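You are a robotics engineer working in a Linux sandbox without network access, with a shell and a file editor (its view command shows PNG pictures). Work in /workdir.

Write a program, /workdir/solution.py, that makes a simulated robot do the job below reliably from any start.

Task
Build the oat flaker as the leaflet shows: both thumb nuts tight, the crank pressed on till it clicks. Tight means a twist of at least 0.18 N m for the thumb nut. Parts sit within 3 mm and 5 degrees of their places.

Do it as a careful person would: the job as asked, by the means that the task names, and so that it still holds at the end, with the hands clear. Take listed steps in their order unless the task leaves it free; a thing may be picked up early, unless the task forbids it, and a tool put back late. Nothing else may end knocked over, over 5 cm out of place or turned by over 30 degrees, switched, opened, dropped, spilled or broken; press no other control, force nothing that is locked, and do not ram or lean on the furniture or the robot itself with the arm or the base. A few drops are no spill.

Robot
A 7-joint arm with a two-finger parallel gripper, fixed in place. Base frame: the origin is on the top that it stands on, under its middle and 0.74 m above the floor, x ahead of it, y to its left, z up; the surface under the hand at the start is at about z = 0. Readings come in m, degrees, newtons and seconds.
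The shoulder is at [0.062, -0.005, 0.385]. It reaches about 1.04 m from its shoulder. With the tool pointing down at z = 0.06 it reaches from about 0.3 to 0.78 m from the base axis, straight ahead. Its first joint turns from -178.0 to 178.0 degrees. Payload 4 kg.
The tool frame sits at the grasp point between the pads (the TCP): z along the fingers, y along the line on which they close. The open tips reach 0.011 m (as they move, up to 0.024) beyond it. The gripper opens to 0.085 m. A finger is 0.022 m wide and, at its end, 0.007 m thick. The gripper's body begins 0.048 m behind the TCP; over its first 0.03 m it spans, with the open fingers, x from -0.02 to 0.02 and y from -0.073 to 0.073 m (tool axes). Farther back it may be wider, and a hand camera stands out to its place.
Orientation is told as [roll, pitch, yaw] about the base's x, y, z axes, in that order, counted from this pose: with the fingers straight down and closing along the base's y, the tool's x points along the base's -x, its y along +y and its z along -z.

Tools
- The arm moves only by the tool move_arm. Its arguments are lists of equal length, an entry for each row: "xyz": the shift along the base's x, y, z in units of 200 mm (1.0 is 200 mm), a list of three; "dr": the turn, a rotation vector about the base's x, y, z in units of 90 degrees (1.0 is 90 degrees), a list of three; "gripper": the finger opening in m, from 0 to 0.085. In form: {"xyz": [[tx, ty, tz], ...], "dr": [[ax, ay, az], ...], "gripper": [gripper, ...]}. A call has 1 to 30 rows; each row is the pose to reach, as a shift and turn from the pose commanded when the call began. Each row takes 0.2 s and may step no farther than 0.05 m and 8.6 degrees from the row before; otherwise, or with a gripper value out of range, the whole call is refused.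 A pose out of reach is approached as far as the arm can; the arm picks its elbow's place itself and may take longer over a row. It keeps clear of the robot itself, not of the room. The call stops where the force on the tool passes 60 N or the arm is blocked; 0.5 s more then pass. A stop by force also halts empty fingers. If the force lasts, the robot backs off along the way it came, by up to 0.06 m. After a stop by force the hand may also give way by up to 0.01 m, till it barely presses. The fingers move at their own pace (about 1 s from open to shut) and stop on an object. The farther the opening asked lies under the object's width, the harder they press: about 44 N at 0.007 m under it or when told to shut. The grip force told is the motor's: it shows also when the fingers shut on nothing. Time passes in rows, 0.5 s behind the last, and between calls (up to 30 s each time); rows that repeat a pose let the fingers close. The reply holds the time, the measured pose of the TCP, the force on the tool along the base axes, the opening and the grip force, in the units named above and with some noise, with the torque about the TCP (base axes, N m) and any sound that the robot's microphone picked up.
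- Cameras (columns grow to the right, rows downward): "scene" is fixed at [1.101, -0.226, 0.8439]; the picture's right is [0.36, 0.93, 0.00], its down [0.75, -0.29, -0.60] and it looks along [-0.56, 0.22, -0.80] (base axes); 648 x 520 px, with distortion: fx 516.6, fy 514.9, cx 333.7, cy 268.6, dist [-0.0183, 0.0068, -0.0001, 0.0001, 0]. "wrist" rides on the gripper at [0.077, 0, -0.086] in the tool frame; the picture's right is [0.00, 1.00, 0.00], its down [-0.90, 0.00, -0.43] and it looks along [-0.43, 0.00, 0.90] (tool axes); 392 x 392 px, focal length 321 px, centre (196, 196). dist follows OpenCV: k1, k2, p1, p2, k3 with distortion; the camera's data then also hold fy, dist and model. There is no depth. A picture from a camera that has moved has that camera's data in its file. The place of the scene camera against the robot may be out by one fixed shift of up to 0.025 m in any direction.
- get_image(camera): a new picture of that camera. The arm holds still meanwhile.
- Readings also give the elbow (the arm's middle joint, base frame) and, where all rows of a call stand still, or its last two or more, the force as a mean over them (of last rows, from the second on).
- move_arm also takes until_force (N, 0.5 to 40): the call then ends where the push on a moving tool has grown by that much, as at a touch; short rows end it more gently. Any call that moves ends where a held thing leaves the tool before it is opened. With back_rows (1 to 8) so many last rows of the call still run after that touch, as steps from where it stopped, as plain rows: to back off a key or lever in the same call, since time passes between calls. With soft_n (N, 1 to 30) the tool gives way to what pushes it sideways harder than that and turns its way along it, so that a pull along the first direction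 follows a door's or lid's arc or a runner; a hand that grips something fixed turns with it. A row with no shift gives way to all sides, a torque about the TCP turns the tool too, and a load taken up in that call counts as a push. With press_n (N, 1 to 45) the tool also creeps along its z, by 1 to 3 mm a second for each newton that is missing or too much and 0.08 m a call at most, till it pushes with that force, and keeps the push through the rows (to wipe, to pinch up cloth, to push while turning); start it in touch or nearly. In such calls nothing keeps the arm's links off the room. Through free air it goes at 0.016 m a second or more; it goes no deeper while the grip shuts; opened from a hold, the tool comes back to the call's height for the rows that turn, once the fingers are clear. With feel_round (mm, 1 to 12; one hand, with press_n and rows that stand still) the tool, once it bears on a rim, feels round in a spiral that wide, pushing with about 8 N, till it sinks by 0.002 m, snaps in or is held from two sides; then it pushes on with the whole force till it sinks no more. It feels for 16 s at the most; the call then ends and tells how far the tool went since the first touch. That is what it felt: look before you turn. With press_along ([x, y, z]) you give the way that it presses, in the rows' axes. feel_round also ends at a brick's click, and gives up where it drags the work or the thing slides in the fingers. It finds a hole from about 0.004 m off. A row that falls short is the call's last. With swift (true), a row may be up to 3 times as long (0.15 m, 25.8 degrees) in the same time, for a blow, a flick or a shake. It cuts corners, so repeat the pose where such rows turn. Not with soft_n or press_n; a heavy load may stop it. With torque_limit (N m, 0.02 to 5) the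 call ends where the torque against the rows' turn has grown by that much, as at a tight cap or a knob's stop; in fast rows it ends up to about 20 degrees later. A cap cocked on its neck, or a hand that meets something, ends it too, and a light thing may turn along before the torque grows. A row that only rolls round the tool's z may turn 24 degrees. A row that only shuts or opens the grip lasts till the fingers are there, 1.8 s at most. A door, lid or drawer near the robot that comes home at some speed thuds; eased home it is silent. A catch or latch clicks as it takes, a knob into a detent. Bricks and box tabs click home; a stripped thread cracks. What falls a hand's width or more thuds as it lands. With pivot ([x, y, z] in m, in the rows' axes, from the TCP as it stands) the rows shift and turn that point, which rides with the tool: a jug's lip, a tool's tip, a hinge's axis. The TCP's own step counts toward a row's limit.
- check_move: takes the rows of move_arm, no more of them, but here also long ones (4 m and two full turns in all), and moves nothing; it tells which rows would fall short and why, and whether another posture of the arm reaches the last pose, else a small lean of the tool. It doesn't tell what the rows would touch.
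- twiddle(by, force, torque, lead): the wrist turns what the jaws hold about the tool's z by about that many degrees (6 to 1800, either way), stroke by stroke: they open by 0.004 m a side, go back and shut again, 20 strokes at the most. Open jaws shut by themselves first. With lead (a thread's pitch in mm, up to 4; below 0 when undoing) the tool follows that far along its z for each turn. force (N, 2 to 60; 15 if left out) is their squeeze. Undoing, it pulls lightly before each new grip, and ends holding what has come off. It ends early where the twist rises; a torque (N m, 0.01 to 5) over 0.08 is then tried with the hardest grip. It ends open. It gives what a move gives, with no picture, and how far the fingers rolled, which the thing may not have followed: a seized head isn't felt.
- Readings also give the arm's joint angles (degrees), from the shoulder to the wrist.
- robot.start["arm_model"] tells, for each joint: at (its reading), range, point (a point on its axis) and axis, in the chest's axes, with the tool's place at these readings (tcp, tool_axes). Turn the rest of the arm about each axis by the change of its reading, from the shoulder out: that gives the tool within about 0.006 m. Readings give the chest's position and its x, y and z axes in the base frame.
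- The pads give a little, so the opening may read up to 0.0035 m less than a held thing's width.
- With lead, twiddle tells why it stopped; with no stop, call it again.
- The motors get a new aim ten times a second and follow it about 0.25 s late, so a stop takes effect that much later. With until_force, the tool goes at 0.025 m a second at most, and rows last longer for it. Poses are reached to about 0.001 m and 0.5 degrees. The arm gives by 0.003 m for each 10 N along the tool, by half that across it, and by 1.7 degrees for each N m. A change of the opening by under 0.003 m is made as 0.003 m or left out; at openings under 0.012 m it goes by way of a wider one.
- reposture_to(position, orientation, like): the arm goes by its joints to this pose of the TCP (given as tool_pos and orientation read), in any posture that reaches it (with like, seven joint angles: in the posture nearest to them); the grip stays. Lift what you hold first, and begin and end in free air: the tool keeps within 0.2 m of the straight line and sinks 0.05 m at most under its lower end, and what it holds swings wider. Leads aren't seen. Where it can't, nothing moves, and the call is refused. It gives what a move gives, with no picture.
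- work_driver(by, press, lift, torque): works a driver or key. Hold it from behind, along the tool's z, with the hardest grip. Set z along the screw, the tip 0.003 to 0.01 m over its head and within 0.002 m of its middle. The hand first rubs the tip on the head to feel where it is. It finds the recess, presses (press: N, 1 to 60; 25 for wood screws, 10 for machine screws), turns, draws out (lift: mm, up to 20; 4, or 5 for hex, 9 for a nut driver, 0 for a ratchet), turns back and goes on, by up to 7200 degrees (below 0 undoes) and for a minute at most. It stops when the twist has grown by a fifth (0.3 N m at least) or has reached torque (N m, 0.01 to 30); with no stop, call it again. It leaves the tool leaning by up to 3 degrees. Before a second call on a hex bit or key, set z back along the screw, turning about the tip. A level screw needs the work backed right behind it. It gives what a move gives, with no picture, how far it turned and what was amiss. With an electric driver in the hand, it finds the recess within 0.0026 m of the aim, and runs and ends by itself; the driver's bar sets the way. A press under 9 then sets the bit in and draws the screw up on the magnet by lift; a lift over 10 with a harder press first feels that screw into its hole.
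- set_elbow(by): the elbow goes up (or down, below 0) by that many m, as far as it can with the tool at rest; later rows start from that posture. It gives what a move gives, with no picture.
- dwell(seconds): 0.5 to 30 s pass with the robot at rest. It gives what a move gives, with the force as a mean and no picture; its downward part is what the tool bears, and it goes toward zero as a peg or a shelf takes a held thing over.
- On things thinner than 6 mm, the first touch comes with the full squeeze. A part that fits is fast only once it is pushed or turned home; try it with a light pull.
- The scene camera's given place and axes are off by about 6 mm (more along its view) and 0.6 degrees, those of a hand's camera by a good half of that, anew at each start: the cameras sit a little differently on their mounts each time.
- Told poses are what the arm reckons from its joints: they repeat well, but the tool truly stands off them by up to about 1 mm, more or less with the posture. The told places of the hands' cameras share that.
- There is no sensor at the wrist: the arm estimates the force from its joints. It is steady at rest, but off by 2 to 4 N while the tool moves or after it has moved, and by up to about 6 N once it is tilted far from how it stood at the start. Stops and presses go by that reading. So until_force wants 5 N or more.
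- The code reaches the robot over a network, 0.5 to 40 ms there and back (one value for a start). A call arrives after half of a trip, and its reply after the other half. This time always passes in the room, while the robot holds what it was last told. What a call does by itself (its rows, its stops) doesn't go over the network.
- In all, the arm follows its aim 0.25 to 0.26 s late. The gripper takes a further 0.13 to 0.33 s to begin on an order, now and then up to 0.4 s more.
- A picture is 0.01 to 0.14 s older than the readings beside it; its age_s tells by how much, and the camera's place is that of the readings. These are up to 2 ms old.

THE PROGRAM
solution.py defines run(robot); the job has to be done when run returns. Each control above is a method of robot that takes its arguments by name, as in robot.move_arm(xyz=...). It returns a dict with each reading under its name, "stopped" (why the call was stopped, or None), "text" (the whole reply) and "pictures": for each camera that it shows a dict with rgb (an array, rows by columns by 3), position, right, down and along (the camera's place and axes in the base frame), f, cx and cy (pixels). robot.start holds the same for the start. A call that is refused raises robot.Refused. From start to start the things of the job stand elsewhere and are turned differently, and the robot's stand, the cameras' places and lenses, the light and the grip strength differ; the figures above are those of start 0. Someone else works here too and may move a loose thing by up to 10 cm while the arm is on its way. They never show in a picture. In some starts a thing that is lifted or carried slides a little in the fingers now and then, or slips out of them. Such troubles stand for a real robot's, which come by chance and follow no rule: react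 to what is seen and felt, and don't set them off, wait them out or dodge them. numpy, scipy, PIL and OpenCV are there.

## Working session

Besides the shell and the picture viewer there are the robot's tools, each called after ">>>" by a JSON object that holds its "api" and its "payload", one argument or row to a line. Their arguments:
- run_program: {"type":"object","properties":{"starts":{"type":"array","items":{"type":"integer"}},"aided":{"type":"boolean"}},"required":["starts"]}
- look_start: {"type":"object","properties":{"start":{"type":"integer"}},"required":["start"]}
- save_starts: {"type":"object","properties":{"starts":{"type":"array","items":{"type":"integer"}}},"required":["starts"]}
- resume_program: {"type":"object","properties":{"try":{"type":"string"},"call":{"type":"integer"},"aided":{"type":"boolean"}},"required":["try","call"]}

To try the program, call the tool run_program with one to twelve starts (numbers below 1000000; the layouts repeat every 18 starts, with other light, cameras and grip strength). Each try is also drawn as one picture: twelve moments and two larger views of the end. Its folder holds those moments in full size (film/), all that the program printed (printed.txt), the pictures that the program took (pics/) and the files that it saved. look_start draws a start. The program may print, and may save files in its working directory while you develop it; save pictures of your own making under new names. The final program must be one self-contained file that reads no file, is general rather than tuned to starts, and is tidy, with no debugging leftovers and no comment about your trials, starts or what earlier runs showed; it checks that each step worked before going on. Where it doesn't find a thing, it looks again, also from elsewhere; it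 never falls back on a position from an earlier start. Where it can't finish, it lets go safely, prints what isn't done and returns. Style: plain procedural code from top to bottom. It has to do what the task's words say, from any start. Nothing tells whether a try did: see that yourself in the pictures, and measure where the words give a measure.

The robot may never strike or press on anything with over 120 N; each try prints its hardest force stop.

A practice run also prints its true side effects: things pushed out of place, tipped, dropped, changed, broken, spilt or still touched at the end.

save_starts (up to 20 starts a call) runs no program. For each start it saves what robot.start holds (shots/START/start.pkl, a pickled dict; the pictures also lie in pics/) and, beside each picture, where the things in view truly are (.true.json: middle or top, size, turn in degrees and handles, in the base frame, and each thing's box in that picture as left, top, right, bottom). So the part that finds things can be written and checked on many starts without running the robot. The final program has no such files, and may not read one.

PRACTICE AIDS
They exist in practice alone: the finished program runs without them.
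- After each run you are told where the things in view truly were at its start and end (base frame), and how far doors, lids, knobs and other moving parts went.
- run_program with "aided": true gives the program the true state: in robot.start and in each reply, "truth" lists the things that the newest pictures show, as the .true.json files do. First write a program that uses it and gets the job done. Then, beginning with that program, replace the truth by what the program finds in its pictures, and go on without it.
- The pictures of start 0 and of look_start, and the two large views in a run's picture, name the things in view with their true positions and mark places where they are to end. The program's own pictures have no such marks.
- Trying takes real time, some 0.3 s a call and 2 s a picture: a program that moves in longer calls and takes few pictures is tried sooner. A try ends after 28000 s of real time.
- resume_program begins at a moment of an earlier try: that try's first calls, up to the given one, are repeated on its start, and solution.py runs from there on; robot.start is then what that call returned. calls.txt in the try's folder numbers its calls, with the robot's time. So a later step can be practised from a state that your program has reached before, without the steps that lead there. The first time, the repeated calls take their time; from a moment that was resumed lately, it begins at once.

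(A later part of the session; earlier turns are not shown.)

```bash
cd /workdir && cat src/10_geometry* src/20_parts* src/30_arm*
```

```text
"""Builds the oat flaker as its leaflet shows.

Every part is described by a few convex solids. These serve to fit the part's outline
in the wrist camera's pictures, and to plan grips and paths that touch nothing else.
A pose is a 4 x 4 matrix; lengths are in metres unless they are marked as mm.
"""
import functools
import itertools

import cv2
import numpy as np
from scipy.spatial.transform import Rotation

MM = 0.001
X, Y, Z = np.eye(3)


# ---------------------------------------------------------------- poses

def unit(v):
    v = np.asarray(v, float)
    return v / np.maximum(np.linalg.norm(v, axis=-1, keepdims=True), 1e-12)


def pose(position=(0, 0, 0), rotation=None):
    T = np.eye(4)
    T[:3, 3] = position
    if rotation is not None:
        T[:3, :3] = rotation
    return T


def spin(axis, degrees):
    return Rotation.from_rotvec(unit(axis) * degrees, degrees=True).as_matrix()


def turn(axis, degrees):
    return pose(rotation=spin(axis, degrees))


def shifted(T, shift):
    return pose(shift) @ T


def inverse(T):
    return pose(-T[:3, 3] @ T[:3, :3], T[:3, :3].T)


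def apply(T, points):
    return np.asarray(points) @ T[:3, :3].T + T[:3, 3]


def difference(A, B):
    """The turn (rotation vector, radians) and the shift that lead from pose B to pose A."""
    return np.r_[Rotation.from_matrix(A[:3, :3] @ B[:3, :3].T).as_rotvec(), A[:3, 3] - B[:3, 3]]


def nudged(T, step):
    return pose(T[:3, 3] + step[3:], Rotation.from_rotvec(step[:3]).as_matrix() @ T[:3, :3])


def gap(A, B):
    """Distance and angle (degrees) between two poses."""
    d = difference(A, B)
    return np.linalg.norm(d[3:]), np.degrees(np.linalg.norm(d[:3]))


def angle(a, b):
    return np.degrees(np.arccos(np.clip(unit(a) @ unit(b), -1, 1)))


def aligning(a, b):
    """The smallest rotation that takes direction a to direction b."""
    axis = np.cross(a, b)
    if np.linalg.norm(axis) < 1e-9:
        axis = np.cross(a, X if abs(unit(a)[0]) < 0.9 else Y)
    return spin(axis, angle(a, b))


def heading(degrees):
    return spin(Z, degrees) @ X


# ---------------------------------------------------------------- solids and models

COLOURS = ["wood", "brass", "green", "red", "white", "steel", "black", "board"]


def solid(ring_a, ring_b, colour="black"):
    """A convex solid between two rings of corners (mm): its faces and its edges."""
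    a, b = np.array(ring_a) * MM, np.array(ring_b) * MM
    n = len(a)
    corners = np.vstack([a, b])
    cap = np.cross(a[1] - a[0], a[2] - a[1])
    normals = unit(np.vstack([np.cross(np.roll(a, -1, 0) - a, b - a), cap, cap]))
    anchors = np.vstack([a, a[0], b[0]])
    normals *= np.sign(((anchors - corners.mean(0)) * normals).sum(1))[:, None]
    edges = []
    for i in range(n):
        j = (i + 1) % n
        edges += [(a[i], a[j], normals[i], normals[n]), (b[i], b[j], normals[i], normals[n + 1]),
                  (a[j], b[j], normals[i], normals[j])]
    return {"corners": corners, "normals": normals, "offsets": (normals * anchors).sum(1),
            "edges": edges, "colour": COLOURS.index(colour)}


def box(xs, ys, zs, colour="black"):
    ring = [(xs[0], ys[0]), (xs[1], ys[0]), (xs[1], ys[1]), (xs[0], ys[1])]
    return solid([(x, y, zs[0]) for x, y in ring], [(x, y, zs[1]) for x, y in ring], colour)


def circle(centre, axis, radius, sides=24):
    a = np.arange(sides)[:, None] * 2 * np.pi / sides
    u = unit(np.cross(axis, X if abs(axis[0]) < 0.9 else Y))
    return np.asarray(centre) + radius * 1.005 * (np.cos(a) * u + np.sin(a) * np.cross(axis, u))


def cone(origin, axis, span, radii, colour="black", sides=24):
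    radii = np.broadcast_to(radii, 2)
    return solid(*[circle(origin + axis * s, axis, r, sides) for s, r in zip(span, radii)], colour)


def rounded(xs, ys, z, radius):
    """The corners of a level rectangle with rounded corners."""
    centres = [(xs[1] - radius, ys[1] - radius), (xs[0] + radius, ys[1] - radius),
               (xs[0] + radius, ys[0] + radius), (xs[1] - radius, ys[0] + radius)]
    return np.array([(x, y, z) + radius * heading(90 * k + a)
                     for k, (x, y) in enumerate(centres) for a in (0, 22.5, 45, 67.5, 90)])


def distance(shape, points):
    """How far points in a model's own frame lie outside it (below zero: inside)."""
    depth = points @ shape["normals"].T - shape["offsets"]
    return np.maximum.reduceat(depth, shape["starts"], axis=1).min(1)


def model(solids, rims=(), spacing=2.0 * MM):
    """Joins solids and the rims of their holes (ring, face normal); samples all true edges."""
    corners = np.vstack([s["corners"] for s in solids])
    middle = (corners.min(0) + corners.max(0)) / 2
    shape = {"solids": solids, "corners": corners, "middle": middle,
             "radius": np.linalg.norm(corners - middle, axis=1).max(),
             "normals": np.vstack([s["normals"] for s in solids]),
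             "offsets": np.concatenate([s["offsets"] for s in solids]),
             "starts": np.cumsum([0] + [len(s["normals"]) for s in solids[:-1]])}
    edges = [e + (s["colour"],) for s in solids for e in s["edges"]]
    for ring, normal in rims:
        edges += [(a * MM, b * MM, normal, normal, 0) for a, b in zip(ring, np.roll(ring, -1, 0))]
    rows = []
    for a, b, first, second, colour in edges:
        count = max(1, round(np.linalg.norm(b - a) / spacing + 0.01))
        along = (np.arange(count)[:, None] + 0.5) / count
        rows.append(np.c_[a + along * (b - a), np.tile(np.r_[unit(b - a), first, second, colour], (count, 1))])
    point, tangent, first, second, colour = np.split(np.vstack(rows), [3, 6, 9, 12], axis=1)
    bend = (first * second).sum(1)
    rim, sharp = bend > 0.9999, bend < 0.85

    def inside(a, b):
        return distance(shape, point + 0.2 * MM * (a * first + b * second)) < 0

    beside = inside(1, -1).astype(int) + inside(-1, 1)
    seam = sharp & ((beside == 2) | ((beside == 1) & ~inside(1, 1)))
    keep = rim | ~(seam | (distance(shape, point) < -0.1 * MM))
    shape.update(point=point[keep], tangent=tangent[keep], first=first[keep], second=second[keep],
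                 crease=(sharp | rim)[keep], rim=rim[keep], colour=colour[keep, 0])
    return shape


def joined(shape, other, T):
    """A model with another one fixed to it at a pose."""
    R, normals = T[:3, :3].T, other["normals"] @ T[:3, :3].T
    added = {"normals": normals, "offsets": other["offsets"] + normals @ T[:3, 3],
             "starts": other["starts"] + len(shape["normals"])}
    added.update({key: apply(T, other[key]) for key in ("corners", "point", "skin")})
    added.update({key: other[key] @ R for key in ("tangent", "first", "second")})
    added.update({key: other[key] for key in ("crease", "rim", "colour")})
    whole = {key: np.concatenate([shape[key], added[key]]) for key in added}
    points, areas, colours = other["patches"]
    whole["patches"] = [np.concatenate(both) for both in zip(shape["patches"], (apply(T, points), areas @ R, colours))]
    whole["solids"] = shape["solids"] + [{"corners": apply(T, s["corners"]), "colour": s["colour"]} for s in other["solids"]]
    whole["middle"] = (whole["corners"].min(0) + whole["corners"].max(0)) / 2
    whole["radius"] = np.linalg.norm(whole["corners"] - whole["middle"], axis=1).max()
    return whole


def patches(shape, count=150):
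    """Equal patches of a model's outer faces: their middles, area vectors and colours."""
    rows = []
    for s in shape["solids"]:
        a, b = np.split(s["corners"], 2)
        for i in range(len(a)):
            j = (i + 1) % len(a)
            for corners, face in (((a[i], a[j], b[i]), i), ((b[i], b[j], a[j]), i),
                                  ((a[i], a[j], a.mean(0)), -2), ((b[i], b[j], b.mean(0)), -1)):
                rows.append(np.r_[np.ravel(corners), s["normals"][face], s["colour"]])
    rows = np.array(rows)
    rows = rows[np.lexsort(np.round(rows[:, 9:12], 1).T)]
    area = np.cumsum(np.linalg.norm(np.cross(rows[:, 3:6] - rows[:, :3], rows[:, 6:9] - rows[:, :3]), axis=1)) / 2
    rows = rows[np.searchsorted(area, (np.arange(count) + 0.5) / count * area[-1])]
    u, v = ((np.arange(count)[:, None] + 0.5) * (0.7548777, 0.5698403) % 1).T[..., None]
    u, v = np.where(u + v > 1, 1 - u, u), np.where(u + v > 1, 1 - v, v)
    points = rows[:, :3] * (1 - u - v) + rows[:, 3:6] * u + rows[:, 6:9] * v
    outer = distance(shape, points + 0.3 * MM * rows[:, 9:12]) > 0
    return points[outer], rows[outer, 9:12] * area[-1] / count, rows[outer, 12].astype(int)


def blocked(shape, points, eye, swell):
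    """Which of the points a model, swollen by so much, hides from the eye (all in its frame)."""
    hidden = np.zeros(len(points), bool)
    rays = unit(points - eye)
    towards = shape["middle"] - eye
    near = np.flatnonzero(towards @ towards - (rays @ towards) ** 2 < (shape["radius"] + abs(swell)) ** 2)
    if len(near):
        slope = (eye - points[near]) @ shape["normals"].T
        slope[np.abs(slope) < 1e-12] = 1e-12
        t = (shape["offsets"] + swell - points[near] @ shape["normals"].T) / slope
        enter = np.maximum.reduceat(np.where(slope < 0, t, 0), shape["starts"], axis=1)
        leave = np.minimum.reduceat(np.where(slope > 0, t, 1), shape["starts"], axis=1)
        hidden[near] = (np.maximum(enter, 0) < np.minimum(leave, 1)).any(1)
    return hidden


# ---------------------------------------------------------------- the parts (mm)

ORIGIN = np.zeros(3)
BOARD_TOP = 14 * MM


def holes(axis, height, places):
    """The rims, on both faces, of upright holes at (place along the axis, radius)."""
    return [(circle(axis * at + Z * z, Z, r), Z * side) for at, r in places for z, side in ((0, -1), (height, 1))]


def frame_model():
    solids = [box((-70, 70), (-60, 60), (0, 15.3), "black"), box((-31.2, 31.2), (38.2, 50), (15.3, 60.4), "wood")]
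    for side in (-1, 1):
        solids.append(box(sorted((side * 31.2, side * 52.8)), (-49.8, 49.8), (15.3, 71.2), "wood"))
        for y, radius, top in ((-36, 2.9, 101.8), (0, 3.9, 124), (36, 2.9, 101.8)):
            foot = np.array([side * 42, y, 0])
            solids += [cone(foot, Z, (71.2, top - 1), radius, "steel", 16),
                       cone(foot, Z, (top - 1, top), (radius, radius - 1), "steel", 16)]
    return model(solids, spacing=3 * MM)


def scoop_model():
    xs, ys = (-29, 29), (-42.8, 42.8)
    return model([solid(rounded(xs, ys, 0, 4), rounded(xs, ys, 36, 4), "green"),
                  cone(Z * 20, -Y, (42.8, 52), 3.8, "wood"), cone(Z * 20, -Y, (52, 59.7), 7.9, "wood")],
                 [(rounded((-26.6, 26.6), (-40.4, 40.4), 36, 2), Z)])


def bearing_model():
    blocks = [box((-8, 8), ys, (12.5, 21), "white") for ys in ((-48, -20), (-11, 11), (20, 48))]
    return model([box((-8, 8), (-48, 48), (0, 12.5), "white")] + blocks,
                 holes(Y, 21, ((-36, 3.5), (0, 4.5), (36, 3.5))))


def roller_model(colour, end):
    return model([cone(ORIGIN, X, (-32, 32), 15, colour), cone(ORIGIN, X, (-51.7, -32), 3.9, "steel", 16),
                  cone(ORIGIN, X, (32, end), 3.9, "steel", 16)])


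def lathe_model(colour, sections, rims=()):
    return model([cone(ORIGIN, Z, span, radii, colour, 36) for span, radii in sections],
                 [(circle(Z * z, Z, r, 36), Z * side) for z, r, side in rims])


MODELS = {
    "frame": frame_model(),
    "scoop": scoop_model(),
    "bearing": bearing_model(),
    "idle roller": roller_model("steel", 51.7),
    "drive roller": roller_model("brass", 77.5),
    "keeper": model([box((-8, 8), (-48, 48), (0, 12), "black")], holes(Y, 12, ((-36, 3.5), (0, 4.5), (36, 3.5)))),
    "bridge": model([box((-56, 56), (-24, 24), (0, 8), "wood")], holes(X, 8, ((-42, 4.6), (0, 15.7), (42, 4.6)))),
    "nut": lathe_model("brass", (((0, 4), 8), ((4, 13.8), 12.7)), ((0, 4.6, -1), (13.8, 4.6, 1))),
    "hopper": lathe_model("green", (((0, 7), 14.7), ((7, 21), 20.5), ((21, 42.5), (20.5, 29)), ((42.5, 66), 29)),
                          ((66, 25.9, 1),)),
    "lid": lathe_model("wood", (((0, 6), (23.5, 25)), ((6, 11), 29.3), ((11, 19), 8.1), ((19, 29.6), 10.8),
                                ((29.6, 31), (10.8, 9.4)))),
    "crank": model([cone(ORIGIN, X, (0, 22.2), 10, "steel"), box((16.7, 20.7), (-5.9, 5.9), (-52, 0), "steel")]
                   + [cone(-Z * 50, X, span, radii, "red") for span, radii in
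                      (((20.7, 22.6), (7.8, 9.65)), ((22.6, 50.8), 9.65), ((50.8, 52.7), (9.65, 7.8)))],
                   [(circle(ORIGIN, X, 4.4), -X)]),
    "board": model([solid(*[rounded((-430, 430), (-120, 120), z, 20) for z in (0, 14)], "board")], spacing=10 * MM),
    "leaflet": model([solid(*[[(x, 0, 0), (x, 134, 265), (x, 140, 265), (x, 193, 0)] for x in (-210, 210)], "white")],
                     spacing=10 * MM),
    "table": model([box((-2000, 2000), (-2000, 2000), (-300, 0))], spacing=1),
    "stand": model([box((-115, 115), (-135, 220), (0, 103)), cone(X * 60, Z, (103, 440), 55, sides=12),
                    cone(np.array([-75, 160, 0]), Z, (103, 900), 50, sides=12)], spacing=1),
    "rest": model([box((-45, 45), (-18, 18), (0, 8))], spacing=1),
    "cradle": model([box((-12, 12), (-18, 18), (0, 4))], spacing=1),
    "room": model([box(sorted((side * near, side * 1500)), (-700, 700), (0, high))
                   for side in (-1, 1) for near, high in ((565, 125), (800, 500))], spacing=1),
    "unknown": model([box((-520, 520), (-420, 420), (0, 275))], spacing=1),
}
ROUND = ("nut", "hopper", "lid")
KINDS = {name: name.rstrip(" 12") for name in (
    "frame", "scoop", "hopper", "crank", "drive roller", "bridge", "lid", "nut 1", "nut 2", "keeper 1", "keeper 2",
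    "bearing 1", "bearing 2", "idle roller")}

FLOOR = ("table", "board")
WORLD = {}


def put(name, kind, T):
    WORLD[name] = {"kind": kind, "T": T}


def shape_of(name):
    return MODELS[WORLD[name]["kind"]]


def middle_of(name):
    return apply(WORLD[name]["T"], shape_of(name)["middle"])


def off_board(point):
    """How far a point lies beyond the board's edge, seen from above (below zero: within it)."""
    return (np.abs(apply(inverse(WORLD["board"]["T"]), point)[:2]) - (0.43, 0.12)).max()


def surface(solids, spacing):
    """Points spread over the faces of solids."""
    def between(a, b):
        count = int(np.ceil(np.linalg.norm(b - a, axis=-1).max() / spacing)) + 1
        return np.linspace(a, b, count)

    points = []
    for s in solids:
        a, b = np.split(s["corners"], 2)
        for i in range(len(a)):
            j = (i + 1) % len(a)
            edge = between(np.array([a[i], b[i]]), np.array([a[j], b[j]]))
            points.append(between(edge[:, 0], edge[:, 1]).reshape(-1, 3))
            points += [between(edge[:, k], ring.mean(0) + 0 * edge[:, k]).reshape(-1, 3) for k, ring in enumerate((a, b))]
    points = np.vstack(points)
    _, first = np.unique(np.round(points / spacing), axis=0, return_index=True)
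    return np.vstack([points[first]] + [s["corners"] for s in solids if len(s["corners"]) <= 16])


def clearance(points, skip=(), limit=0.03):
< truncated lines 343-368 >
...):
    """How far the finger tips stand out beyond the tool's centre."""
    return np.sqrt(0.0571 ** 2 - (opening / 2 - 0.005) ** 2) - 0.0323


def hand_shape(opening):
    """The hand at an opening: its fingers as a model, and fine and coarse points on all of it."""
    key = round(opening / MM)
    if key not in HAND_SHAPES:
        half, tip = key / 2, tip_reach(key * MM) / MM
        pads, links = [], []
        for side in (-1, 1):
            pads += [box((-11, 11), sorted((side * half, side * (half + 7.5))), (tip - 37.5, tip)),
                     box((-8, 8), sorted((side * (half + 7.5), side * (half + 13.5))), (tip - 37.5, tip - 6))]
            outline = np.float32([(half + 1, tip - 38), (half + 14, tip - 36), (half + 32, tip - 42),
                                  (63 + 0.2 * half, -62 - 0.6 * half), (60, -98), (8, -98)])
            outline = cv2.convexHull(outline)[:, 0].astype(float)
            links.append(solid(*[[(x, side * y, z) for y, z in outline] for x in (-19.5, 19.5)]))
        palm = [(-22, -48), (22, -48), (43, -80), (43, -100), (-43, -100), (-43, -80)]
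        links.append(solid(*[[(x, y, z) for y, z in palm] for x in (-19.5, 19.5)]))
        body = [cone(ORIGIN, Z, (-280, -95), 40, sides=16), box((-57, -30), (-15, 15), (-124, -83)),
                box((35, 99), (-16, 16), (-125, -80)), box((35, 81), (-48, 48), (-170, -134))]
        HAND_SHAPES[key] = {
            "model": model(pads + links, spacing=1), "whole": model(pads + links + body, spacing=1),
            "fine": np.vstack([surface(pads, 3 * MM), surface(links, 6 * MM), surface(body, 12 * MM)]),
            "coarse": np.vstack([surface(pads, 9 * MM), surface(links + body, 18 * MM)])}
    return HAND_SHAPES[key]


for part_shape in MODELS.values():
    part_shape["patches"] = patches(part_shape, 150 if part_shape["radius"] < 0.08 else 400)
    if part_shape["radius"] < 0.15:
        part_shape["skin"] = surface(part_shape["solids"], 5 * MM)
scoop_skin = MODELS["scoop"]["skin"]
MODELS["scoop"]["skin"] = scoop_skin[(np.abs(scoop_skin[:, :2]) > (0.026, 0.04)).any(1) | (scoop_skin[:, 2] < MM)]
BARE_FRAME = MODELS["frame"]


# ---------------------------------------------------------------- the arm

STATE = {}
TOOL_DOWN = np.diag([-1.0, 1.0, -1.0])
JOINT_MARGIN = np.radians([8, 6, 8, 3, 8, 6, 14])


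def forward(q):
    """Tool poses, joint points and joint axes for rows of joint angles."""
    arm = STATE["arm"]
    R, t = np.tile(np.eye(3), (len(q), 1, 1)), np.zeros((len(q), 3))
    points, axes = [], []
    for j in range(7):
        points.append(R @ arm["point"][j] + t)
        axes.append(R @ arm["axis"][j])
        R = R @ Rotation.from_rotvec((q[:, j] - arm["at"][j])[:, None] * arm["axis"][j]).as_matrix()
        t = points[-1] - R @ arm["point"][j]
    T = np.tile(np.eye(4), (len(q), 1, 1))
    T[:, :3, :3], T[:, :3, 3] = R @ arm["tool"][:3, :3], R @ arm["tool"][:3, 3] + t
    return T, np.stack(points, 1), np.stack(axes, 1)


def rough_postures(tools):
    """Joint angles, with the elbow up, that come close to the tool poses."""
    home, points, _ = (a[0] for a in forward(np.zeros((1, 7))))
    upper, fore = points[3, 2] - points[1, 2], points[5, 2] - points[3, 2]
    wrist = tools[:, :3, 3] - (home[2, 3] - points[5, 2]) * tools[:, :3, 2] - points[1] * (1, 0, 1)
    out = np.hypot(wrist[:, 0], wrist[:, 1])
    bend = np.arccos(np.clip(((wrist ** 2).sum(1) - upper ** 2 - fore ** 2) / (2 * upper * fore), -0.99, 0.995))
    q = np.zeros((len(tools), 7))
    q[:, 0], q[:, 3] = np.arctan2(wrist[:, 1], wrist[:, 0]), bend
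    q[:, 1] = np.arctan2(out, wrist[:, 2]) - np.arctan2(fore * np.sin(bend), upper + fore * np.cos(bend))
    forearm = Rotation.from_euler("ZY", np.c_[q[:, 0], q[:, 1] + bend]).as_matrix()
    M = forearm.transpose(0, 2, 1) @ tools[:, :3, :3] @ home[:3, :3].T
    ahead, aside = M[:, 0, 2], M[:, 1, 2]
    side = np.where(ahead < -0.25 * np.abs(aside), -1, 1)
    q[:, 4] = -np.where(np.abs(aside) < 0.2, np.arctan(ahead * aside / (ahead ** 2 + 0.05)),
                        np.arctan2(side * aside, side * ahead))
    q[:, 5] = np.arctan2(ahead * np.cos(q[:, 4]) - aside * np.sin(q[:, 4]), M[:, 2, 2])
    rest = Rotation.from_euler("ZY", np.c_[-q[:, 4], q[:, 5]]).as_matrix().transpose(0, 2, 1) @ M
    q[:, 6] = -np.arctan2(rest[:, 1, 0], rest[:, 0, 0])
    return q


def within_range(q):
    """Which postures keep well off the joints' limits, with the elbow up and bent."""
    low, high = STATE["arm"]["range"].T
    return ((q > low + JOINT_MARGIN) & (q < high - JOINT_MARGIN)).all(1) & (np.abs(q[:, 2]) < 0.7) & (q[:, 3] > 0.28)


def postures(tools, like=None):
    """Joint angles for tool poses, near to given ones if any, and whether each lies well within the arm's range."""
    tools = np.reshape(tools, (-1, 4, 4))
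    q = rough_postures(tools) if like is None else np.tile(like, (len(tools), 1))
    for _ in range(5 if like is None else 8):
        T, points, axes = forward(q)
        error = np.c_[tools[:, :3, 3] - T[:, :3, 3],
                      0.3 * Rotation.from_matrix(tools[:, :3, :3] @ T[:, :3, :3].transpose(0, 2, 1)).as_rotvec()]
        J = np.concatenate([np.cross(axes, T[:, None, :3, 3] - points), 0.3 * axes], 2)
        step = (J @ np.linalg.solve(J.transpose(0, 2, 1) @ J + 1e-5 * np.eye(6), error[..., None]))[..., 0]
        q += step / np.maximum(1, np.abs(step).max(1, keepdims=True) / 0.3)
    return q, (np.linalg.norm(error, axis=1) < 1.5 * MM) & within_range(q)


def connect(robot):
    start, arm = robot.start, robot.start["arm_model"]
    chest = pose(start["chest position"], np.array(start["chest axes"]).T)
    STATE.clear()
    STATE["arm"] = {"at": np.radians(arm["at"]), "range": np.radians(arm["range"]),
                    "point": apply(chest, arm["point"]), "axis": unit(np.array(arm["axis"]) @ chest[:3, :3].T),
                    "tool": chest @ pose(arm["tcp"], Rotation.from_matrix(np.array(arm["tool_axes"]).T).as_matrix())}
    STATE.update(robot=robot, opening=0.085, held=None, seated={}, lost={}, failed=[], clicked=False, shoves=0, stops=0)
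    note(start)
    MODELS["frame"] = BARE_FRAME
    WORLD.clear()
    put("table", "table", pose())
    put("stand", "stand", pose())


def tool():
    reply = STATE["reply"]
    return pose(reply["tool_pos"], Rotation.from_euler("xyz", reply["orientation"], degrees=True).as_matrix() @ TOOL_DOWN)


def joints():
    return np.radians(STATE["reply"]["joint angles"])


def width():
    return STATE["reply"]["width"]


def force():
    return np.array(STATE["reply"].get("mean force", STATE["reply"]["contact_force"]))


def note(reply, told=None):
    """Keeps a reply, and the pose from which the next rows count; False if the call was stopped."""
    STATE["reply"] = reply
    STATE["clicked"] |= any(word in str(reply.get("heard")) for word in ("snap", "click"))
    followed = told is not None and not reply.get("stopped")
    if followed:
        off, turned = gap(told, tool())
        followed = off < 1.2 * MM + 0.3 * MM * max(0, np.linalg.norm(force()) - 3) and turned < 1
    STATE["aim"] = told if followed else tool()
    return not reply.get("stopped")


def move(goal, opening=None, step=0.03, rest=0, **options):
    """Moves the tool along a straight line; False if the move was stopped or fell short."""
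    if opening is not None:
        STATE["opening"] = float(np.clip(opening, 0, 0.085))
    while True:
        start = STATE["aim"]
        way = difference(goal, start)
        count = max(1, int(np.ceil(max(np.linalg.norm(way[3:]) / step, np.degrees(np.linalg.norm(way[:3])) / 7))))
        shares = np.arange(1, min(count, 30 - rest) + 1) / count
        rows = np.r_[shares, [shares[-1]] * rest][:, None] * way
        reply = STATE["robot"].move_arm(xyz=(rows[:, 3:] / 0.2).tolist(), dr=(np.degrees(rows[:, :3]) / 90).tolist(),
                                        gripper=[STATE["opening"]] * len(rows), **options)
        end = nudged(start, rows[-1])
        if not note(reply, None if "press_n" in options else end) or gap(end, tool())[0] > 0.015:
            return False
        if shares[-1] == 1:
            return True


def fingers(opening):
    return move(STATE["aim"], opening)


def settle(goal):
    """Moves through free air, and corrects once if the reading stays off the goal."""
    if not move(goal):
        return False
    off, turned = gap(goal, tool())
    if off < 0.6 * MM and turned < 0.35:
        return True
    STATE["aim"] = tool()
    return move(goal)


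def carried(tools, opening, detail="coarse"):
    """Points on the hand, and on what it holds, at each of the tool poses."""
    points = hand_shape(opening)[detail]
    if STATE["held"]:
        points = np.vstack([points, apply(STATE["held"]["grip"], MODELS[STATE["held"]["kind"]]["skin"])])
    tools = np.reshape(tools, (-1, 4, 4))
    return points @ tools[:, :3, :3].transpose(0, 2, 1) + tools[:, None, :3, 3]


def links_clear(q):
    """Whether the forearm and the wrist keep off the things on the table."""
    points = forward(np.atleast_2d(q))[1]
    bones = np.linspace(points[:, 3], points[:, 5], 7)
    return clearance(bones, ("stand",), 0.07) > 0.06 and clearance(points[:, 5], (), 0.07) > 0.06


def line(a, b, step=0.012):
    way = difference(b, a)
    count = int(np.ceil(max(np.linalg.norm(way[3:]), 0.15 * np.linalg.norm(way[:3])) / step)) + 1
    return np.array([nudged(a, s * way) for s in np.linspace(0, 1, max(count, 2))])


def line_reachable(tools, q):
    """Whether the arm can follow the tool poses from a posture at the first of them."""
    q, ok = postures(tools, q)
    return ok.all() and links_clear(q)


def knots_between(q, q_goal, pieces):
    """Postures that lead from one to another in so many pieces, bent so that the tool keeps to its straight line."""
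    knots = np.linspace(q, q_goal, pieces + 1)
    wanted = np.linspace(*forward(knots[[0, -1]])[0][:, :3, 3], pieces + 1)
    for _ in range(5 * (pieces > 1)):
        T, points, axes = forward(knots)
        J = np.cross(axes, T[:, None, :3, 3] - points)[:, [0, 1, 3]]
        step = J @ np.linalg.solve(J.transpose(0, 2, 1) @ J + 2e-3 * np.eye(3), (wanted - T[:, :3, 3])[..., None])
        knots[:, [0, 1, 3]] += step[..., 0]
    return knots


def leg(start, q, goal, q_goal, opening):
    """A free way between two poses and their postures, straight or by the joints, as steps. None if there is none."""
    margin = min(0.014, min(clearance(carried(T, opening), limit=0.016) for T in (start, goal)) - 1.5 * MM)
    if np.abs(q_goal - q).max() < 0.7 and np.abs(q_goal - postures(goal, q)[0]).max() < 0.25:
        tools = line(start, goal)
        if line_reachable(tools, q) and clearance(carried(tools, opening), limit=0.015) > margin:
            return [{"goal": goal, "q": q_goal, "straight": True}]
    for pieces in (1, 2, 3, 5):
        knots = knots_between(q, q_goal, pieces)
        path = np.concatenate([np.linspace(a, b, int(np.abs(b - a).max() / 0.04) + 3) for a, b in zip(knots, knots[1:])])
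        tools = forward(path)[0]
        swing = np.linalg.norm(tools[:, None, :3, 3] - np.linspace(start, goal, 40)[:, :3, 3], axis=2).min(1).max()
        if swing > (0.045 if STATE["held"] else 0.09) or np.abs(np.diff(knots, axis=0)).max() > 2.4:
            continue
        if (within_range(knots[1:-1]).all() and links_clear(path)
                and clearance(carried(tools, opening), limit=0.02) > max(margin, 0.012)):
            goals = [*forward(knots)[0][1:-1], goal]
            return [{"goal": T, "q": knot, "straight": False} for T, knot in zip(goals, knots[1:])]
        break
    return None


def route(goal, opening):
    """Steps that lead to the goal, over the things between if need be. None if there is no way."""
    q_goal, ok = postures(goal)
    ends = (tool(), joints()), (goal, q_goal[0])
    detours = [(rise, back) for rise in (0, 0.03, 0.06, 0.1, 0.15, 0.2, 0.27) for back in (0, 0.06)]

    @functools.cache
    def beside(end, rise, back):
        """A pose off the start (0) or the goal (1), its posture, and the steps from or to that end."""
        T, q = ends[end]
        if not rise + back:
            return T, q, []
        off = shifted(T, rise * Z - back * T[:3, 2])
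        for like in (q, None):
            (q_off,), (fits,) = postures(off, like)
            steps = fits and leg(*((off, q_off, T, q) if end else (T, q, off, q_off)), opening)
            if steps:
                return off, q_off, steps
        return None

    pairs = sorted(itertools.product(detours, repeat=2),
                   key=lambda pair: np.sum(pair) + 0.04 * np.count_nonzero(np.sum(pair, 1)) + 0.1 * np.sum(pair, 0)[1])
    for arch, (first, last) in itertools.product((0, 0.12, 0.25), pairs) if ok[0] else ():
        if not (beside(0, *first) and beside(1, *last)):
            continue
        (here, q, steps), (there, q_there, closing) = beside(0, *first), beside(1, *last)
        if arch:
            halfway = knots_between(q, q_there, 2)[1]
            top = shifted(forward(halfway[None])[0][0], arch * Z)
            (q_top,), (fits,) = postures(top, halfway)
            upward = fits and leg(here, q, top, q_top, opening)
            if not upward:
                continue
            here, q, steps = top, q_top, steps + upward
        across = leg(here, q, there, q_there, opening)
        if across:
            return steps + across + closing
    return None


def swing_to(goal, q, halvings=3):
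    """Goes to a pose by the joints; in shorter pieces of the same way if the arm won't take it in one."""
    robot = STATE["robot"]
    angles = Rotation.from_matrix(goal[:3, :3] @ TOOL_DOWN).as_euler("xyz", degrees=True)
    try:
        return note(robot.reposture_to(position=goal[:3, 3].tolist(), orientation=angles.tolist(), like=np.degrees(q).tolist()))
    except robot.Refused:
        if not halvings:
            return move(goal)
    halfway = (joints() + q) / 2
    return swing_to(forward(halfway[None])[0][0], halfway, halvings - 1) and swing_to(goal, q, halvings - 1)


def travel(goal, opening=None):
    """Takes the hand through free air to a pose; False if there is no way or it was stopped."""
    if opening is not None and abs(opening - STATE["opening"]) > MM:
        if clearance(carried(tool(), opening)) < 4 * MM:
            move(tool() @ pose(-0.04 * Z))
        fingers(opening)
    for _ in range(3):
        steps = route(goal, width())
        if steps is None:
            return False
        for step in steps:
            went = move(step["goal"]) if step["straight"] else swing_to(step["goal"], step["q"])
            if STATE["reply"].get("stopped"):
                STATE["stops"] += 1
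                return False
            if not went or step is not steps[-1] and np.abs(joints() - step["q"]).max() > 0.3:
                break
        if gap(goal, tool())[0] < 4 * MM and gap(goal, tool())[1] < 2:
            return True
    return False
```

```bash
cd /workdir && sed -n 118,150p src/20_parts.py; cat src/40_camera.py src/50_fit.py
```

```text
    _, first = np.unique(np.round(points / spacing), axis=0, return_index=True)
    return np.vstack([points[first]] + [s["corners"] for s in solids if len(s["corners"]) <= 16])


def clearance(points, skip=(), limit=0.03):
    """The least distance of the points from the known things, up to the limit."""
    points = points.reshape(-1, 3)
    low, high = points.min(0) - limit, points.max(0) + limit
    least = limit
    for name, thing in WORLD.items():
        if name in skip:
            continue
        shape = MODELS[thing["kind"]]
        corners = apply(thing["T"], shape["corners"])
        a, b = corners.min(0), corners.max(0)
        if (a > high).any() or (b < low).any():
            continue
        near = points[((points > a - least) & (points < b + least)).all(1)]
        if len(near):
            least = min(least, distance(shape, apply(inverse(thing["T"]), near)).min())
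        if least < 0:
            break
    return least


# ---------------------------------------------------------------- the hand (mm, tool frame)

HAND_SHAPES = {}


def tip_reach(opening):
    """How far the finger tips stand out beyond the tool's centre."""
    return np.sqrt(0.0571 ** 2 - (opening / 2 - 0.005) ** 2) - 0.0323


# ---------------------------------------------------------------- pictures

def camera_pose(picture):
    axes = np.c_[picture["right"], picture["down"], picture["along"]]
    return pose(picture["position"], Rotation.from_matrix(axes).as_matrix())


def view_of(picture):
    rgb = cv2.GaussianBlur(picture["rgb"].astype(np.float32), (0, 0), 0.6)
    return {"told": camera_pose(picture), "rgb": rgb, "f": picture["f"],
            "centre": np.array([picture["cx"], picture["cy"]]) - 0.5, "size": np.array(rgb.shape[1::-1])}


def ramp(value, zero, one):
    return np.clip((value - zero) / (one - zero), 0, 1)


def board_places(view):
    """Where on the board's plane each pixel's ray ends, in the board's own frame."""
    eye = inverse(WORLD["board"]["T"]) @ eye_of(view)
    uv = np.stack(np.meshgrid(*map(np.arange, view["size"])), -1)
    rays = np.dstack([(uv - view["centre"]) / view["f"], np.ones(uv.shape[:2])]) @ eye[:3, :3].T
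    return eye[:2, 3] + rays[..., :2] * (eye[2, 3] - BOARD_TOP) / np.maximum(-rays[..., 2:], 0.05)


def board_tones(view, tones):
    """The board's own colour round each pixel of a view: it tells the light that falls there."""
    grid = np.mgrid[-0.4:0.4:81j, -0.1:0.1:21j, BOARD_TOP:BOARD_TOP:1j].reshape(3, -1).T
    grid = apply(WORLD["board"]["T"], grid)
    uv = pixels(view, grid)
    found = sample(tones, uv[None])[0]
    tint = found[:, :2] - found[:, 1:]
    good = in_picture(view, uv) & ~covered(view, grid, ("board",))
    known = STATE.setdefault("board tones", [])
    usual = np.median(known or (found[good] if good.any() else tones.reshape(-1, 3)), axis=0)
    good &= np.abs(tint - (usual[:2] - usual[1:])).max(1) < 0.13
    if good.sum() < 15:
        return usual
    known.append(np.median(found[good], axis=0))
    good &= found[:, 1] > known[-1][1] - 0.7
    cells = np.pad(np.where(good[:, None], found, np.nan).reshape(81, 21, 3), ((5, 5), (5, 5), (0, 0)), constant_values=np.nan)
    windows = np.lib.stride_tricks.sliding_window_view(cells, (11, 11), (0, 1)).reshape(81, 21, 3, -1)
    local = np.nanmedian(np.concatenate([windows, np.tile(known[-1][:, None], (81, 21, 1, 12))], axis=3), axis=3)
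    return sample(local.astype(np.float32), np.clip((board_places(view) + (0.4, 0.1)) / 0.01, 0, (80, 20))[..., ::-1])


def sort_colours(view):
    """How well each pixel suits each colour, judged against the board's blue; one map below the other."""
    tones = np.log(view["rgb"] + 10)
    red, light, blue = (tones - board_tones(view, tones)).transpose(2, 0, 1)
    orange, yellow, warm = red - light, light - blue, red - blue
    green = ramp(yellow - orange, 0.07, 0.2) * ramp(orange, 0.16, 0.08)
    woody = ramp(orange - 0.1 * yellow, 0.28, 0.34)
    grey = ramp(warm, 0.44, 0.34) * (1 - green)
    glare = ramp(view["rgb"][..., 0], 232, 246) * ramp(warm, 0.27, 0.35)
    ripple = cv2.morphologyEx(np.float32(light), cv2.MORPH_GRADIENT, np.ones((3, 3)))
    fluted = ramp(cv2.medianBlur(cv2.erode(cv2.blur(ripple, (3, 3)), np.ones((5, 5))), 5), 0.035, 0.07)
    maps = {"wood": woody * ramp(orange, 0.85, 0.7),
            "brass": (1 - woody) * ramp(orange, 0.1, 0.2)
            * np.maximum(glare, ramp(warm, 0.33, 0.43) * ramp(light + warm, 0.42, 0.68)),
            "green": green,
            "red": ramp(orange, 0.68, 0.9),
            "white": grey * ramp(warm, 0.1, 0.19) * ramp(light, -0.6, -0.25),
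            "steel": grey * ramp(warm + 0.1 * np.clip(light, 0, 0.3) + 0.06 * fluted, 0.035, 0.095) * ramp(light, -0.9, -0.5),
            "black": ramp(warm, 0.52, 0.38) * (1 - green) * ramp(light - 2 * np.clip(warm, -0.05, 0.1), -0.55, -0.85),
            "board": ramp(warm, 0.16, 0.06) * (1 - green) * ramp(light, -1.2, -0.8)}
    view["colours"] = np.vstack([maps[name] for name in COLOURS]).astype(np.float32)
    view["on board"] = np.float32((np.abs(board_places(view)) < (0.422, 0.114)).all(-1))


def snap():
    """A wrist picture, with where the tool stood for it."""
    view = view_of(STATE["robot"].get_image(camera="wrist")["pictures"]["wrist"])
    view.update(tool=view["told"] @ inverse(STATE["told mount"]), opening=width(), holding=())
    if STATE["held"]:
        view["holding"] = ((MODELS[STATE["held"]["kind"]], view["tool"] @ STATE["held"]["grip"]),)
    sort_colours(view)
    return view


def eye_of(view):
    return view["tool"] @ STATE["mount"] if "tool" in view else view["told"]


def project(view, points):
    """Pixels of points that are given in the camera's frame."""
    return points[..., :2] / np.maximum(points[..., 2:], 1e-3) * view["f"] + view["centre"]


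def pixels(view, points):
    return project(view, apply(inverse(eye_of(view)), points))


def sample(image, uv, method=cv2.INTER_LINEAR):
    uv = np.clip(uv, -1e4, 1e4).astype(np.float32)
    return cv2.remap(image, uv[..., 0], uv[..., 1], method)


def in_picture(view, uv, border=3):
    return ((uv > border) & (uv < view["size"] - 1 - border)).all(-1)


def board_in_scene(view):
    """The board's rough pose: the rectangle that is bluest against its surroundings, seen from above."""
    cell = 0.005
    xs = np.arange(-1.1, 1.1, cell)
    grid = np.stack(list(np.meshgrid(xs, xs)) + [np.full((len(xs), len(xs)), BOARD_TOP)], -1)
    uv = pixels(view, grid)
    rgb = sample(view["rgb"], uv) + 8
    seen = in_picture(view, uv).astype(np.float32)
    blue = np.clip(np.log(rgb[..., 2] / rgb[..., 0]), -0.5, 0.25) * seen
    best = (-np.inf, None)
    for yaw in range(0, 180, 2):
        warp = cv2.getRotationMatrix2D((len(xs) / 2, len(xs) / 2), yaw, 1)
        sums = [[cv2.boxFilter(cv2.warpAffine(a, warp, a.shape), -1, size, normalize=False, borderType=cv2.BORDER_CONSTANT)
                 for size in ((173, 49), (187, 63))] for a in (blue, seen)]
        (inner, outer), (inner_seen, outer_seen) = sums
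        score = (inner / (inner_seen + 800) - (outer - inner) / (outer_seen - inner_seen + 300)) * np.sqrt(inner_seen + 1)
        row, column = np.unravel_index(score.argmax(), score.shape)
        if score[row, column] > best[0]:
            at = cv2.invertAffineTransform(warp) @ (column, row, 1) * cell + xs[0]
            best = (score[row, column], pose((*at, 0), spin(Z, yaw)))
    return best[1]


def hidden(points, eye, skip=()):
    """Which of the points the known things hide from an eye."""
    result = np.zeros(len(points), bool)
    for name, thing in WORLD.items():
        if name not in skip and thing["kind"] not in ("table", "rest", "cradle", "room", "unknown"):
            back = inverse(thing["T"])
            swell = -0.7 * MM if thing["kind"] == "board" else 0.4 * MM
            result |= blocked(MODELS[thing["kind"]], apply(back, points), apply(back, eye), swell)
    return result


def viewpoints(target, reach, slant, apart, skip):
    """Tool poses from which the camera sees a target at a distance and slant, the handiest first.

    Directions within 35 degrees of those in `apart` count as less good."""
    leans = [np.eye(3)] + [spin(heading(a), tilt) for tilt in (15, 28, 42) for a in range(0, 360, 45)]
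    turns = np.array([lean @ spin(Z, yaw) @ TOOL_DOWN for lean in leans for yaw in range(0, 360, 20)])
    ray = STATE["mount"][:3, :3] @ unit([0, -0.1, 1])
    tools = np.tile(np.eye(4), (len(turns), 1, 1))
    tools[:, :3, :3] = turns
    tools[:, :3, 3] = target - turns @ (STATE["mount"][:3, 3] + reach * ray)
    rays = turns @ ray
    q, ok = postures(tools)
    cost = (np.abs(np.degrees(np.arccos(-rays[:, 2])) - slant) / 15) ** 2 + 0.7 * np.abs(q - joints()).max(1)
    for other in apart:
        cost += 4 * np.maximum(0, 1 - np.degrees(np.arccos(np.clip(rays @ unit(other), -1, 1))) / 35)
    spots = target + 0.02 * np.array([ORIGIN, X, -X, Y, -Y])
    found = []
    for i in np.flatnonzero(ok)[np.argsort(cost[ok])]:
        if len(found) >= 3 and cost[i] > sorted(c for c, _ in found)[2]:
            break
        if clearance(carried(tools[i], width()), limit=0.02) > 0.015 and links_clear(q[i]):
            found.append((cost[i] + 8 * hidden(spots, apply(tools[i], STATE["mount"][:3, 3]), skip).mean(), i))
    return [tools[i] for _, i in sorted(found)[:3]]


def look(target, reach, slant, earlier=(), skip=()):
    """A picture of a target, from another side than the earlier views. None if no place serves."""
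    apart, stops = [target - eye_of(view)[:3, 3] for view in earlier], STATE["stops"]
    for scale in (1, 1.25, 1.6):
        for T in viewpoints(target, reach * scale, slant, apart, skip):
            if travel(T):
                return snap()
            if STATE["stops"] > stops:
                return None
    return None


# ---------------------------------------------------------------- fitting outlines

EDGE_LOSS = 0.1  # pixels by which blur draws a contour in


def covered(view, points, skip=()):
    """Which points are out of sight behind the known things, the fingers or what they hold."""
    eye = eye_of(view)[:3, 3]
    result = hidden(points, eye, skip)
    for shape, T in ((hand_shape(view["opening"])["model"], view["tool"]),) + view["holding"]:
        if id(shape) not in skip:
            result |= blocked(shape, apply(inverse(T), points), apply(inverse(T), eye), 1.2 * MM)
    return result


def outline(shape, T, view, skip):
    """The indices of a model's edge samples that a view shows, and which lie on its contour."""
    eye = apply(inverse(T), eye_of(view)[:3, 3])
    first, second = [((eye - shape["point"]) * shape[side]).sum(1) > 0 for side in ("first", "second")]
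    index = np.flatnonzero(np.where(shape["crease"], first | second, first != second))
    index = index[in_picture(view, pixels(view, apply(T, shape["point"][index])), 5)]
    index = index[~blocked(shape, shape["point"][index], eye, -0.3 * MM)]
    index = index[~covered(view, apply(T, shape["point"][index]), skip)]
    return index, ((first != second) | shape["rim"])[index]


def edge_offsets(shape, T, view, seen, reach):
    """How far (pixels) the picture's edges lie off a model's, with weights and derivatives.

    The derivatives are by the thing's pose and by the camera's mount."""
    index, contour = seen
    eye = eye_of(view)
    points = apply(inverse(eye) @ T, shape["point"][index])
    uv = project(view, points)
    if reach > 2:
        reach = round(reach * np.clip(0.33 / points[:, 2].mean(), 1, 2))
    along = project(view, apply(inverse(eye) @ T, shape["point"][index] + MM * shape["tangent"][index])) - uv
    length = np.linalg.norm(along, axis=1) * points[:, 2] / (view["f"] * MM)
    along = unit(along)
    across = np.c_[-along[:, 1], along[:, 0]]
    outward = shape["point"][index] + MM * (shape["first"][index] + shape["second"][index])
    across[((project(view, apply(inverse(eye) @ T, outward)) - uv) * across).sum(1) < 0] *= -1
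    steps = np.arange(-2 * reach - 1, 2 * reach + 1.1, 0.5)
    rows = uv[:, None] + steps[:, None] * across[:, None]
    profile = sum(sample(view["rgb"], rows + k * along[:, None], cv2.INTER_CUBIC) for k in (-1, 0, 1)).clip(0) / 3 + 10
    usual = profile.mean(1, keepdims=True)
    profile = 16 * np.sqrt(profile) if reach > 1.5 else 5.7 * np.sqrt(usual) * (profile / usual) ** 1.4
    slope = np.linalg.norm(profile[:, 2:] - profile[:, :-2], axis=2)
    left, middle, right = slope[:, :-2], slope[:, 1:-1], slope[:, 2:]
    peaks = (middle > left) * (middle >= right) * middle * np.exp(-0.5 * (steps[2:-2] / reach) ** 2)
    suits = np.ones_like(peaks)
    if reach > 1.5:
        rows = np.clip(rows[:, 2:-2], 3, view["size"] - 4) + shape["colour"][index, None, None] * (0, view["size"][1])
        inner, outer = [sample(view["colours"], rows + side * across[:, None]) for side in (-2.5, 2.5)]
        suits = 0.1 + np.clip(inner - outer, 0, 0.9) * (contour & ~shape["rim"][index])[:, None]
    best = np.arange(len(index)), (peaks * suits).argmax(1)
    bend = np.minimum(left[best] - 2 * middle[best] + right[best], -1e-6)
    offset = steps[2:-2][best[1]] + np.clip(0.25 * (left[best] - right[best]) / bend, -0.5, 0.5)
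    offset += EDGE_LOSS * (contour & ~shape["rim"][index])
    worth = np.where(contour, 1, 0.3) * np.minimum(length, 1)
    strength = (peaks[best] > 0) * middle[best] ** 2 / (middle[best] ** 2 + 10 ** 2)
    weight = worth * strength * suits[best] / (1 + (offset / (0.6 * reach)) ** 2) ** 2
    local = np.c_[across, -(across * points[:, :2]).sum(1) / points[:, 2]] * view["f"] / points[:, 2:]
    world = local @ eye[:3, :3].T
    return {"offset": offset, "weight": weight, "total": worth.sum(),
            "met": worth @ (ramp(np.abs(offset), 1.5, 0.6) * ramp(middle[best], 2, 7) * (peaks[best] > 0)),
            "by pose": np.c_[np.cross(shape["point"][index] @ T[:3, :3].T, world), world],
            "by mount": -np.c_[np.cross(points, local), local]}


def trust(turns, shifts, axes=np.eye(3), lever=ORIGIN):
    """The weight of a guess that is good to so many degrees about, and mm along, the given axes.

    The shifts are those of the point at `lever` from the thing's origin."""
    spread = np.r_[np.radians(np.broadcast_to(turns, 3)), np.broadcast_to(shifts, 3) * MM]
    both = np.kron(np.eye(2), axes)
    both[:3, 3:] = np.cross(np.eye(3), lever) @ axes
    return both @ np.diag(spread ** -2.0) @ both.T


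def adjust(things, views, reaches, calibrate=False):
    """Moves things (kind, T, prior, skip), and the camera's mount if asked, until the edges agree.

    Each view may stand a little off its told place. Notes the share of each contour that was met."""
    slack = np.zeros((len(views), 3))
    guesses = [thing["T"] for thing in things]
    first = 6 + slack.size
    for count, reach in enumerate(reaches):
        H = np.diag(np.r_[np.zeros(6), np.full(slack.size, (0.6 * MM) ** -2), np.zeros(6 * len(things))])
        H[:6, :6] = trust(1, 5) if calibrate else trust(1e-5, 1e-5)
        b = -H.diagonal() * np.r_[np.zeros(6), slack.ravel(), np.zeros(6 * len(things))]
        for k, thing in enumerate(things):
            shape, own = MODELS[thing["kind"]], slice(first + 6 * k, first + 6 * k + 6)
            H[own, own], b[own] = thing["prior"], thing["prior"] @ difference(guesses[k], thing["T"])
            if count % 3 == 0:
                thing["seen"] = [outline(shape, thing["T"], view, thing["skip"]) for view in views]
            met = total = 0
            for j, (view, seen) in enumerate(zip(views, thing["seen"])):
                if len(seen[0]):
                    e = edge_offsets(shape, shifted(thing["T"], slack[j]), view, seen, reach)
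                    J = np.c_[e["by mount"], e["by pose"][:, 3:], e["by pose"]]
                    columns = np.r_[0:6, 6 + 3 * j:9 + 3 * j, own]
                    H[np.ix_(columns, columns)] += (J.T * e["weight"]) @ J
                    b[columns] += (J.T * e["weight"]) @ e["offset"]
                    met, total = met + e["met"], total + e["total"]
            thing["met"] = met / (total + 3)
        step = np.linalg.solve(H, b)
        slack += step[6:first].reshape(-1, 3)
        if calibrate:
            STATE["mount"] = STATE["mount"] @ nudged(pose(), step[:6])
        for thing, own in zip(things, step[first:].reshape(-1, 6)):
            thing["T"] = nudged(thing["T"], own)


def colouring(kind, T, views, skip):
    """How far the faces of a model that the views show have its main colour, from 0 to 1."""
    shape = MODELS[kind]
    main = shape["patches"][2] == COLOURS.index(MAIN_COLOUR.get(kind, "board" if kind == "board" else "white"))
    points, areas, colours = [rows[main] for rows in shape["patches"]]
    good = total = 0
    for view in views:
        eye = apply(inverse(T), eye_of(view)[:3, 3])
        uv = pixels(view, apply(T, points))
        size = (unit(eye - points) * unit(areas)).sum(1).clip(0) * in_picture(view, uv)
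        size *= ~blocked(shape, points, eye, -0.3 * MM) & ~covered(view, apply(T, points), skip)
        good += size @ sample(view["colours"], (uv + colours[:, None] * (0, view["size"][1]))[None])[0]
        total += size.sum()
    return (good + 0.4) / (total + 1)


def fit(kind, T, views, skip=(), prior=trust(10, 10), reaches=(6, 4, 3, 2, 2, 1.5, 1.5, 1, 1)):
    """Fits a model to the views: its pose, and how well edges and colours agree, from 0 to 1."""
    thing = {"kind": kind, "T": T, "prior": prior, "skip": skip}
    adjust([thing], views, reaches)
    return thing["T"], thing["met"] * min(1, 0.2 + 2 * colouring(kind, thing["T"], views, skip))


def calibrate(views, names):
    """Finds how the camera truly sits on the hand, together with the poses of the named things."""
    things = [dict(WORLD[name], prior=LEVEL if name == "board" else trust(5, 8), skip=(name,)) for name in names]
    adjust(things, views, (8, 6, 5, 4, 3, 2, 2, 1.5, 1.5, 1.5, 1, 1, 1), calibrate=True)
    for name, thing in zip(names, things):
        WORLD[name]["T"] = thing["T"]
```

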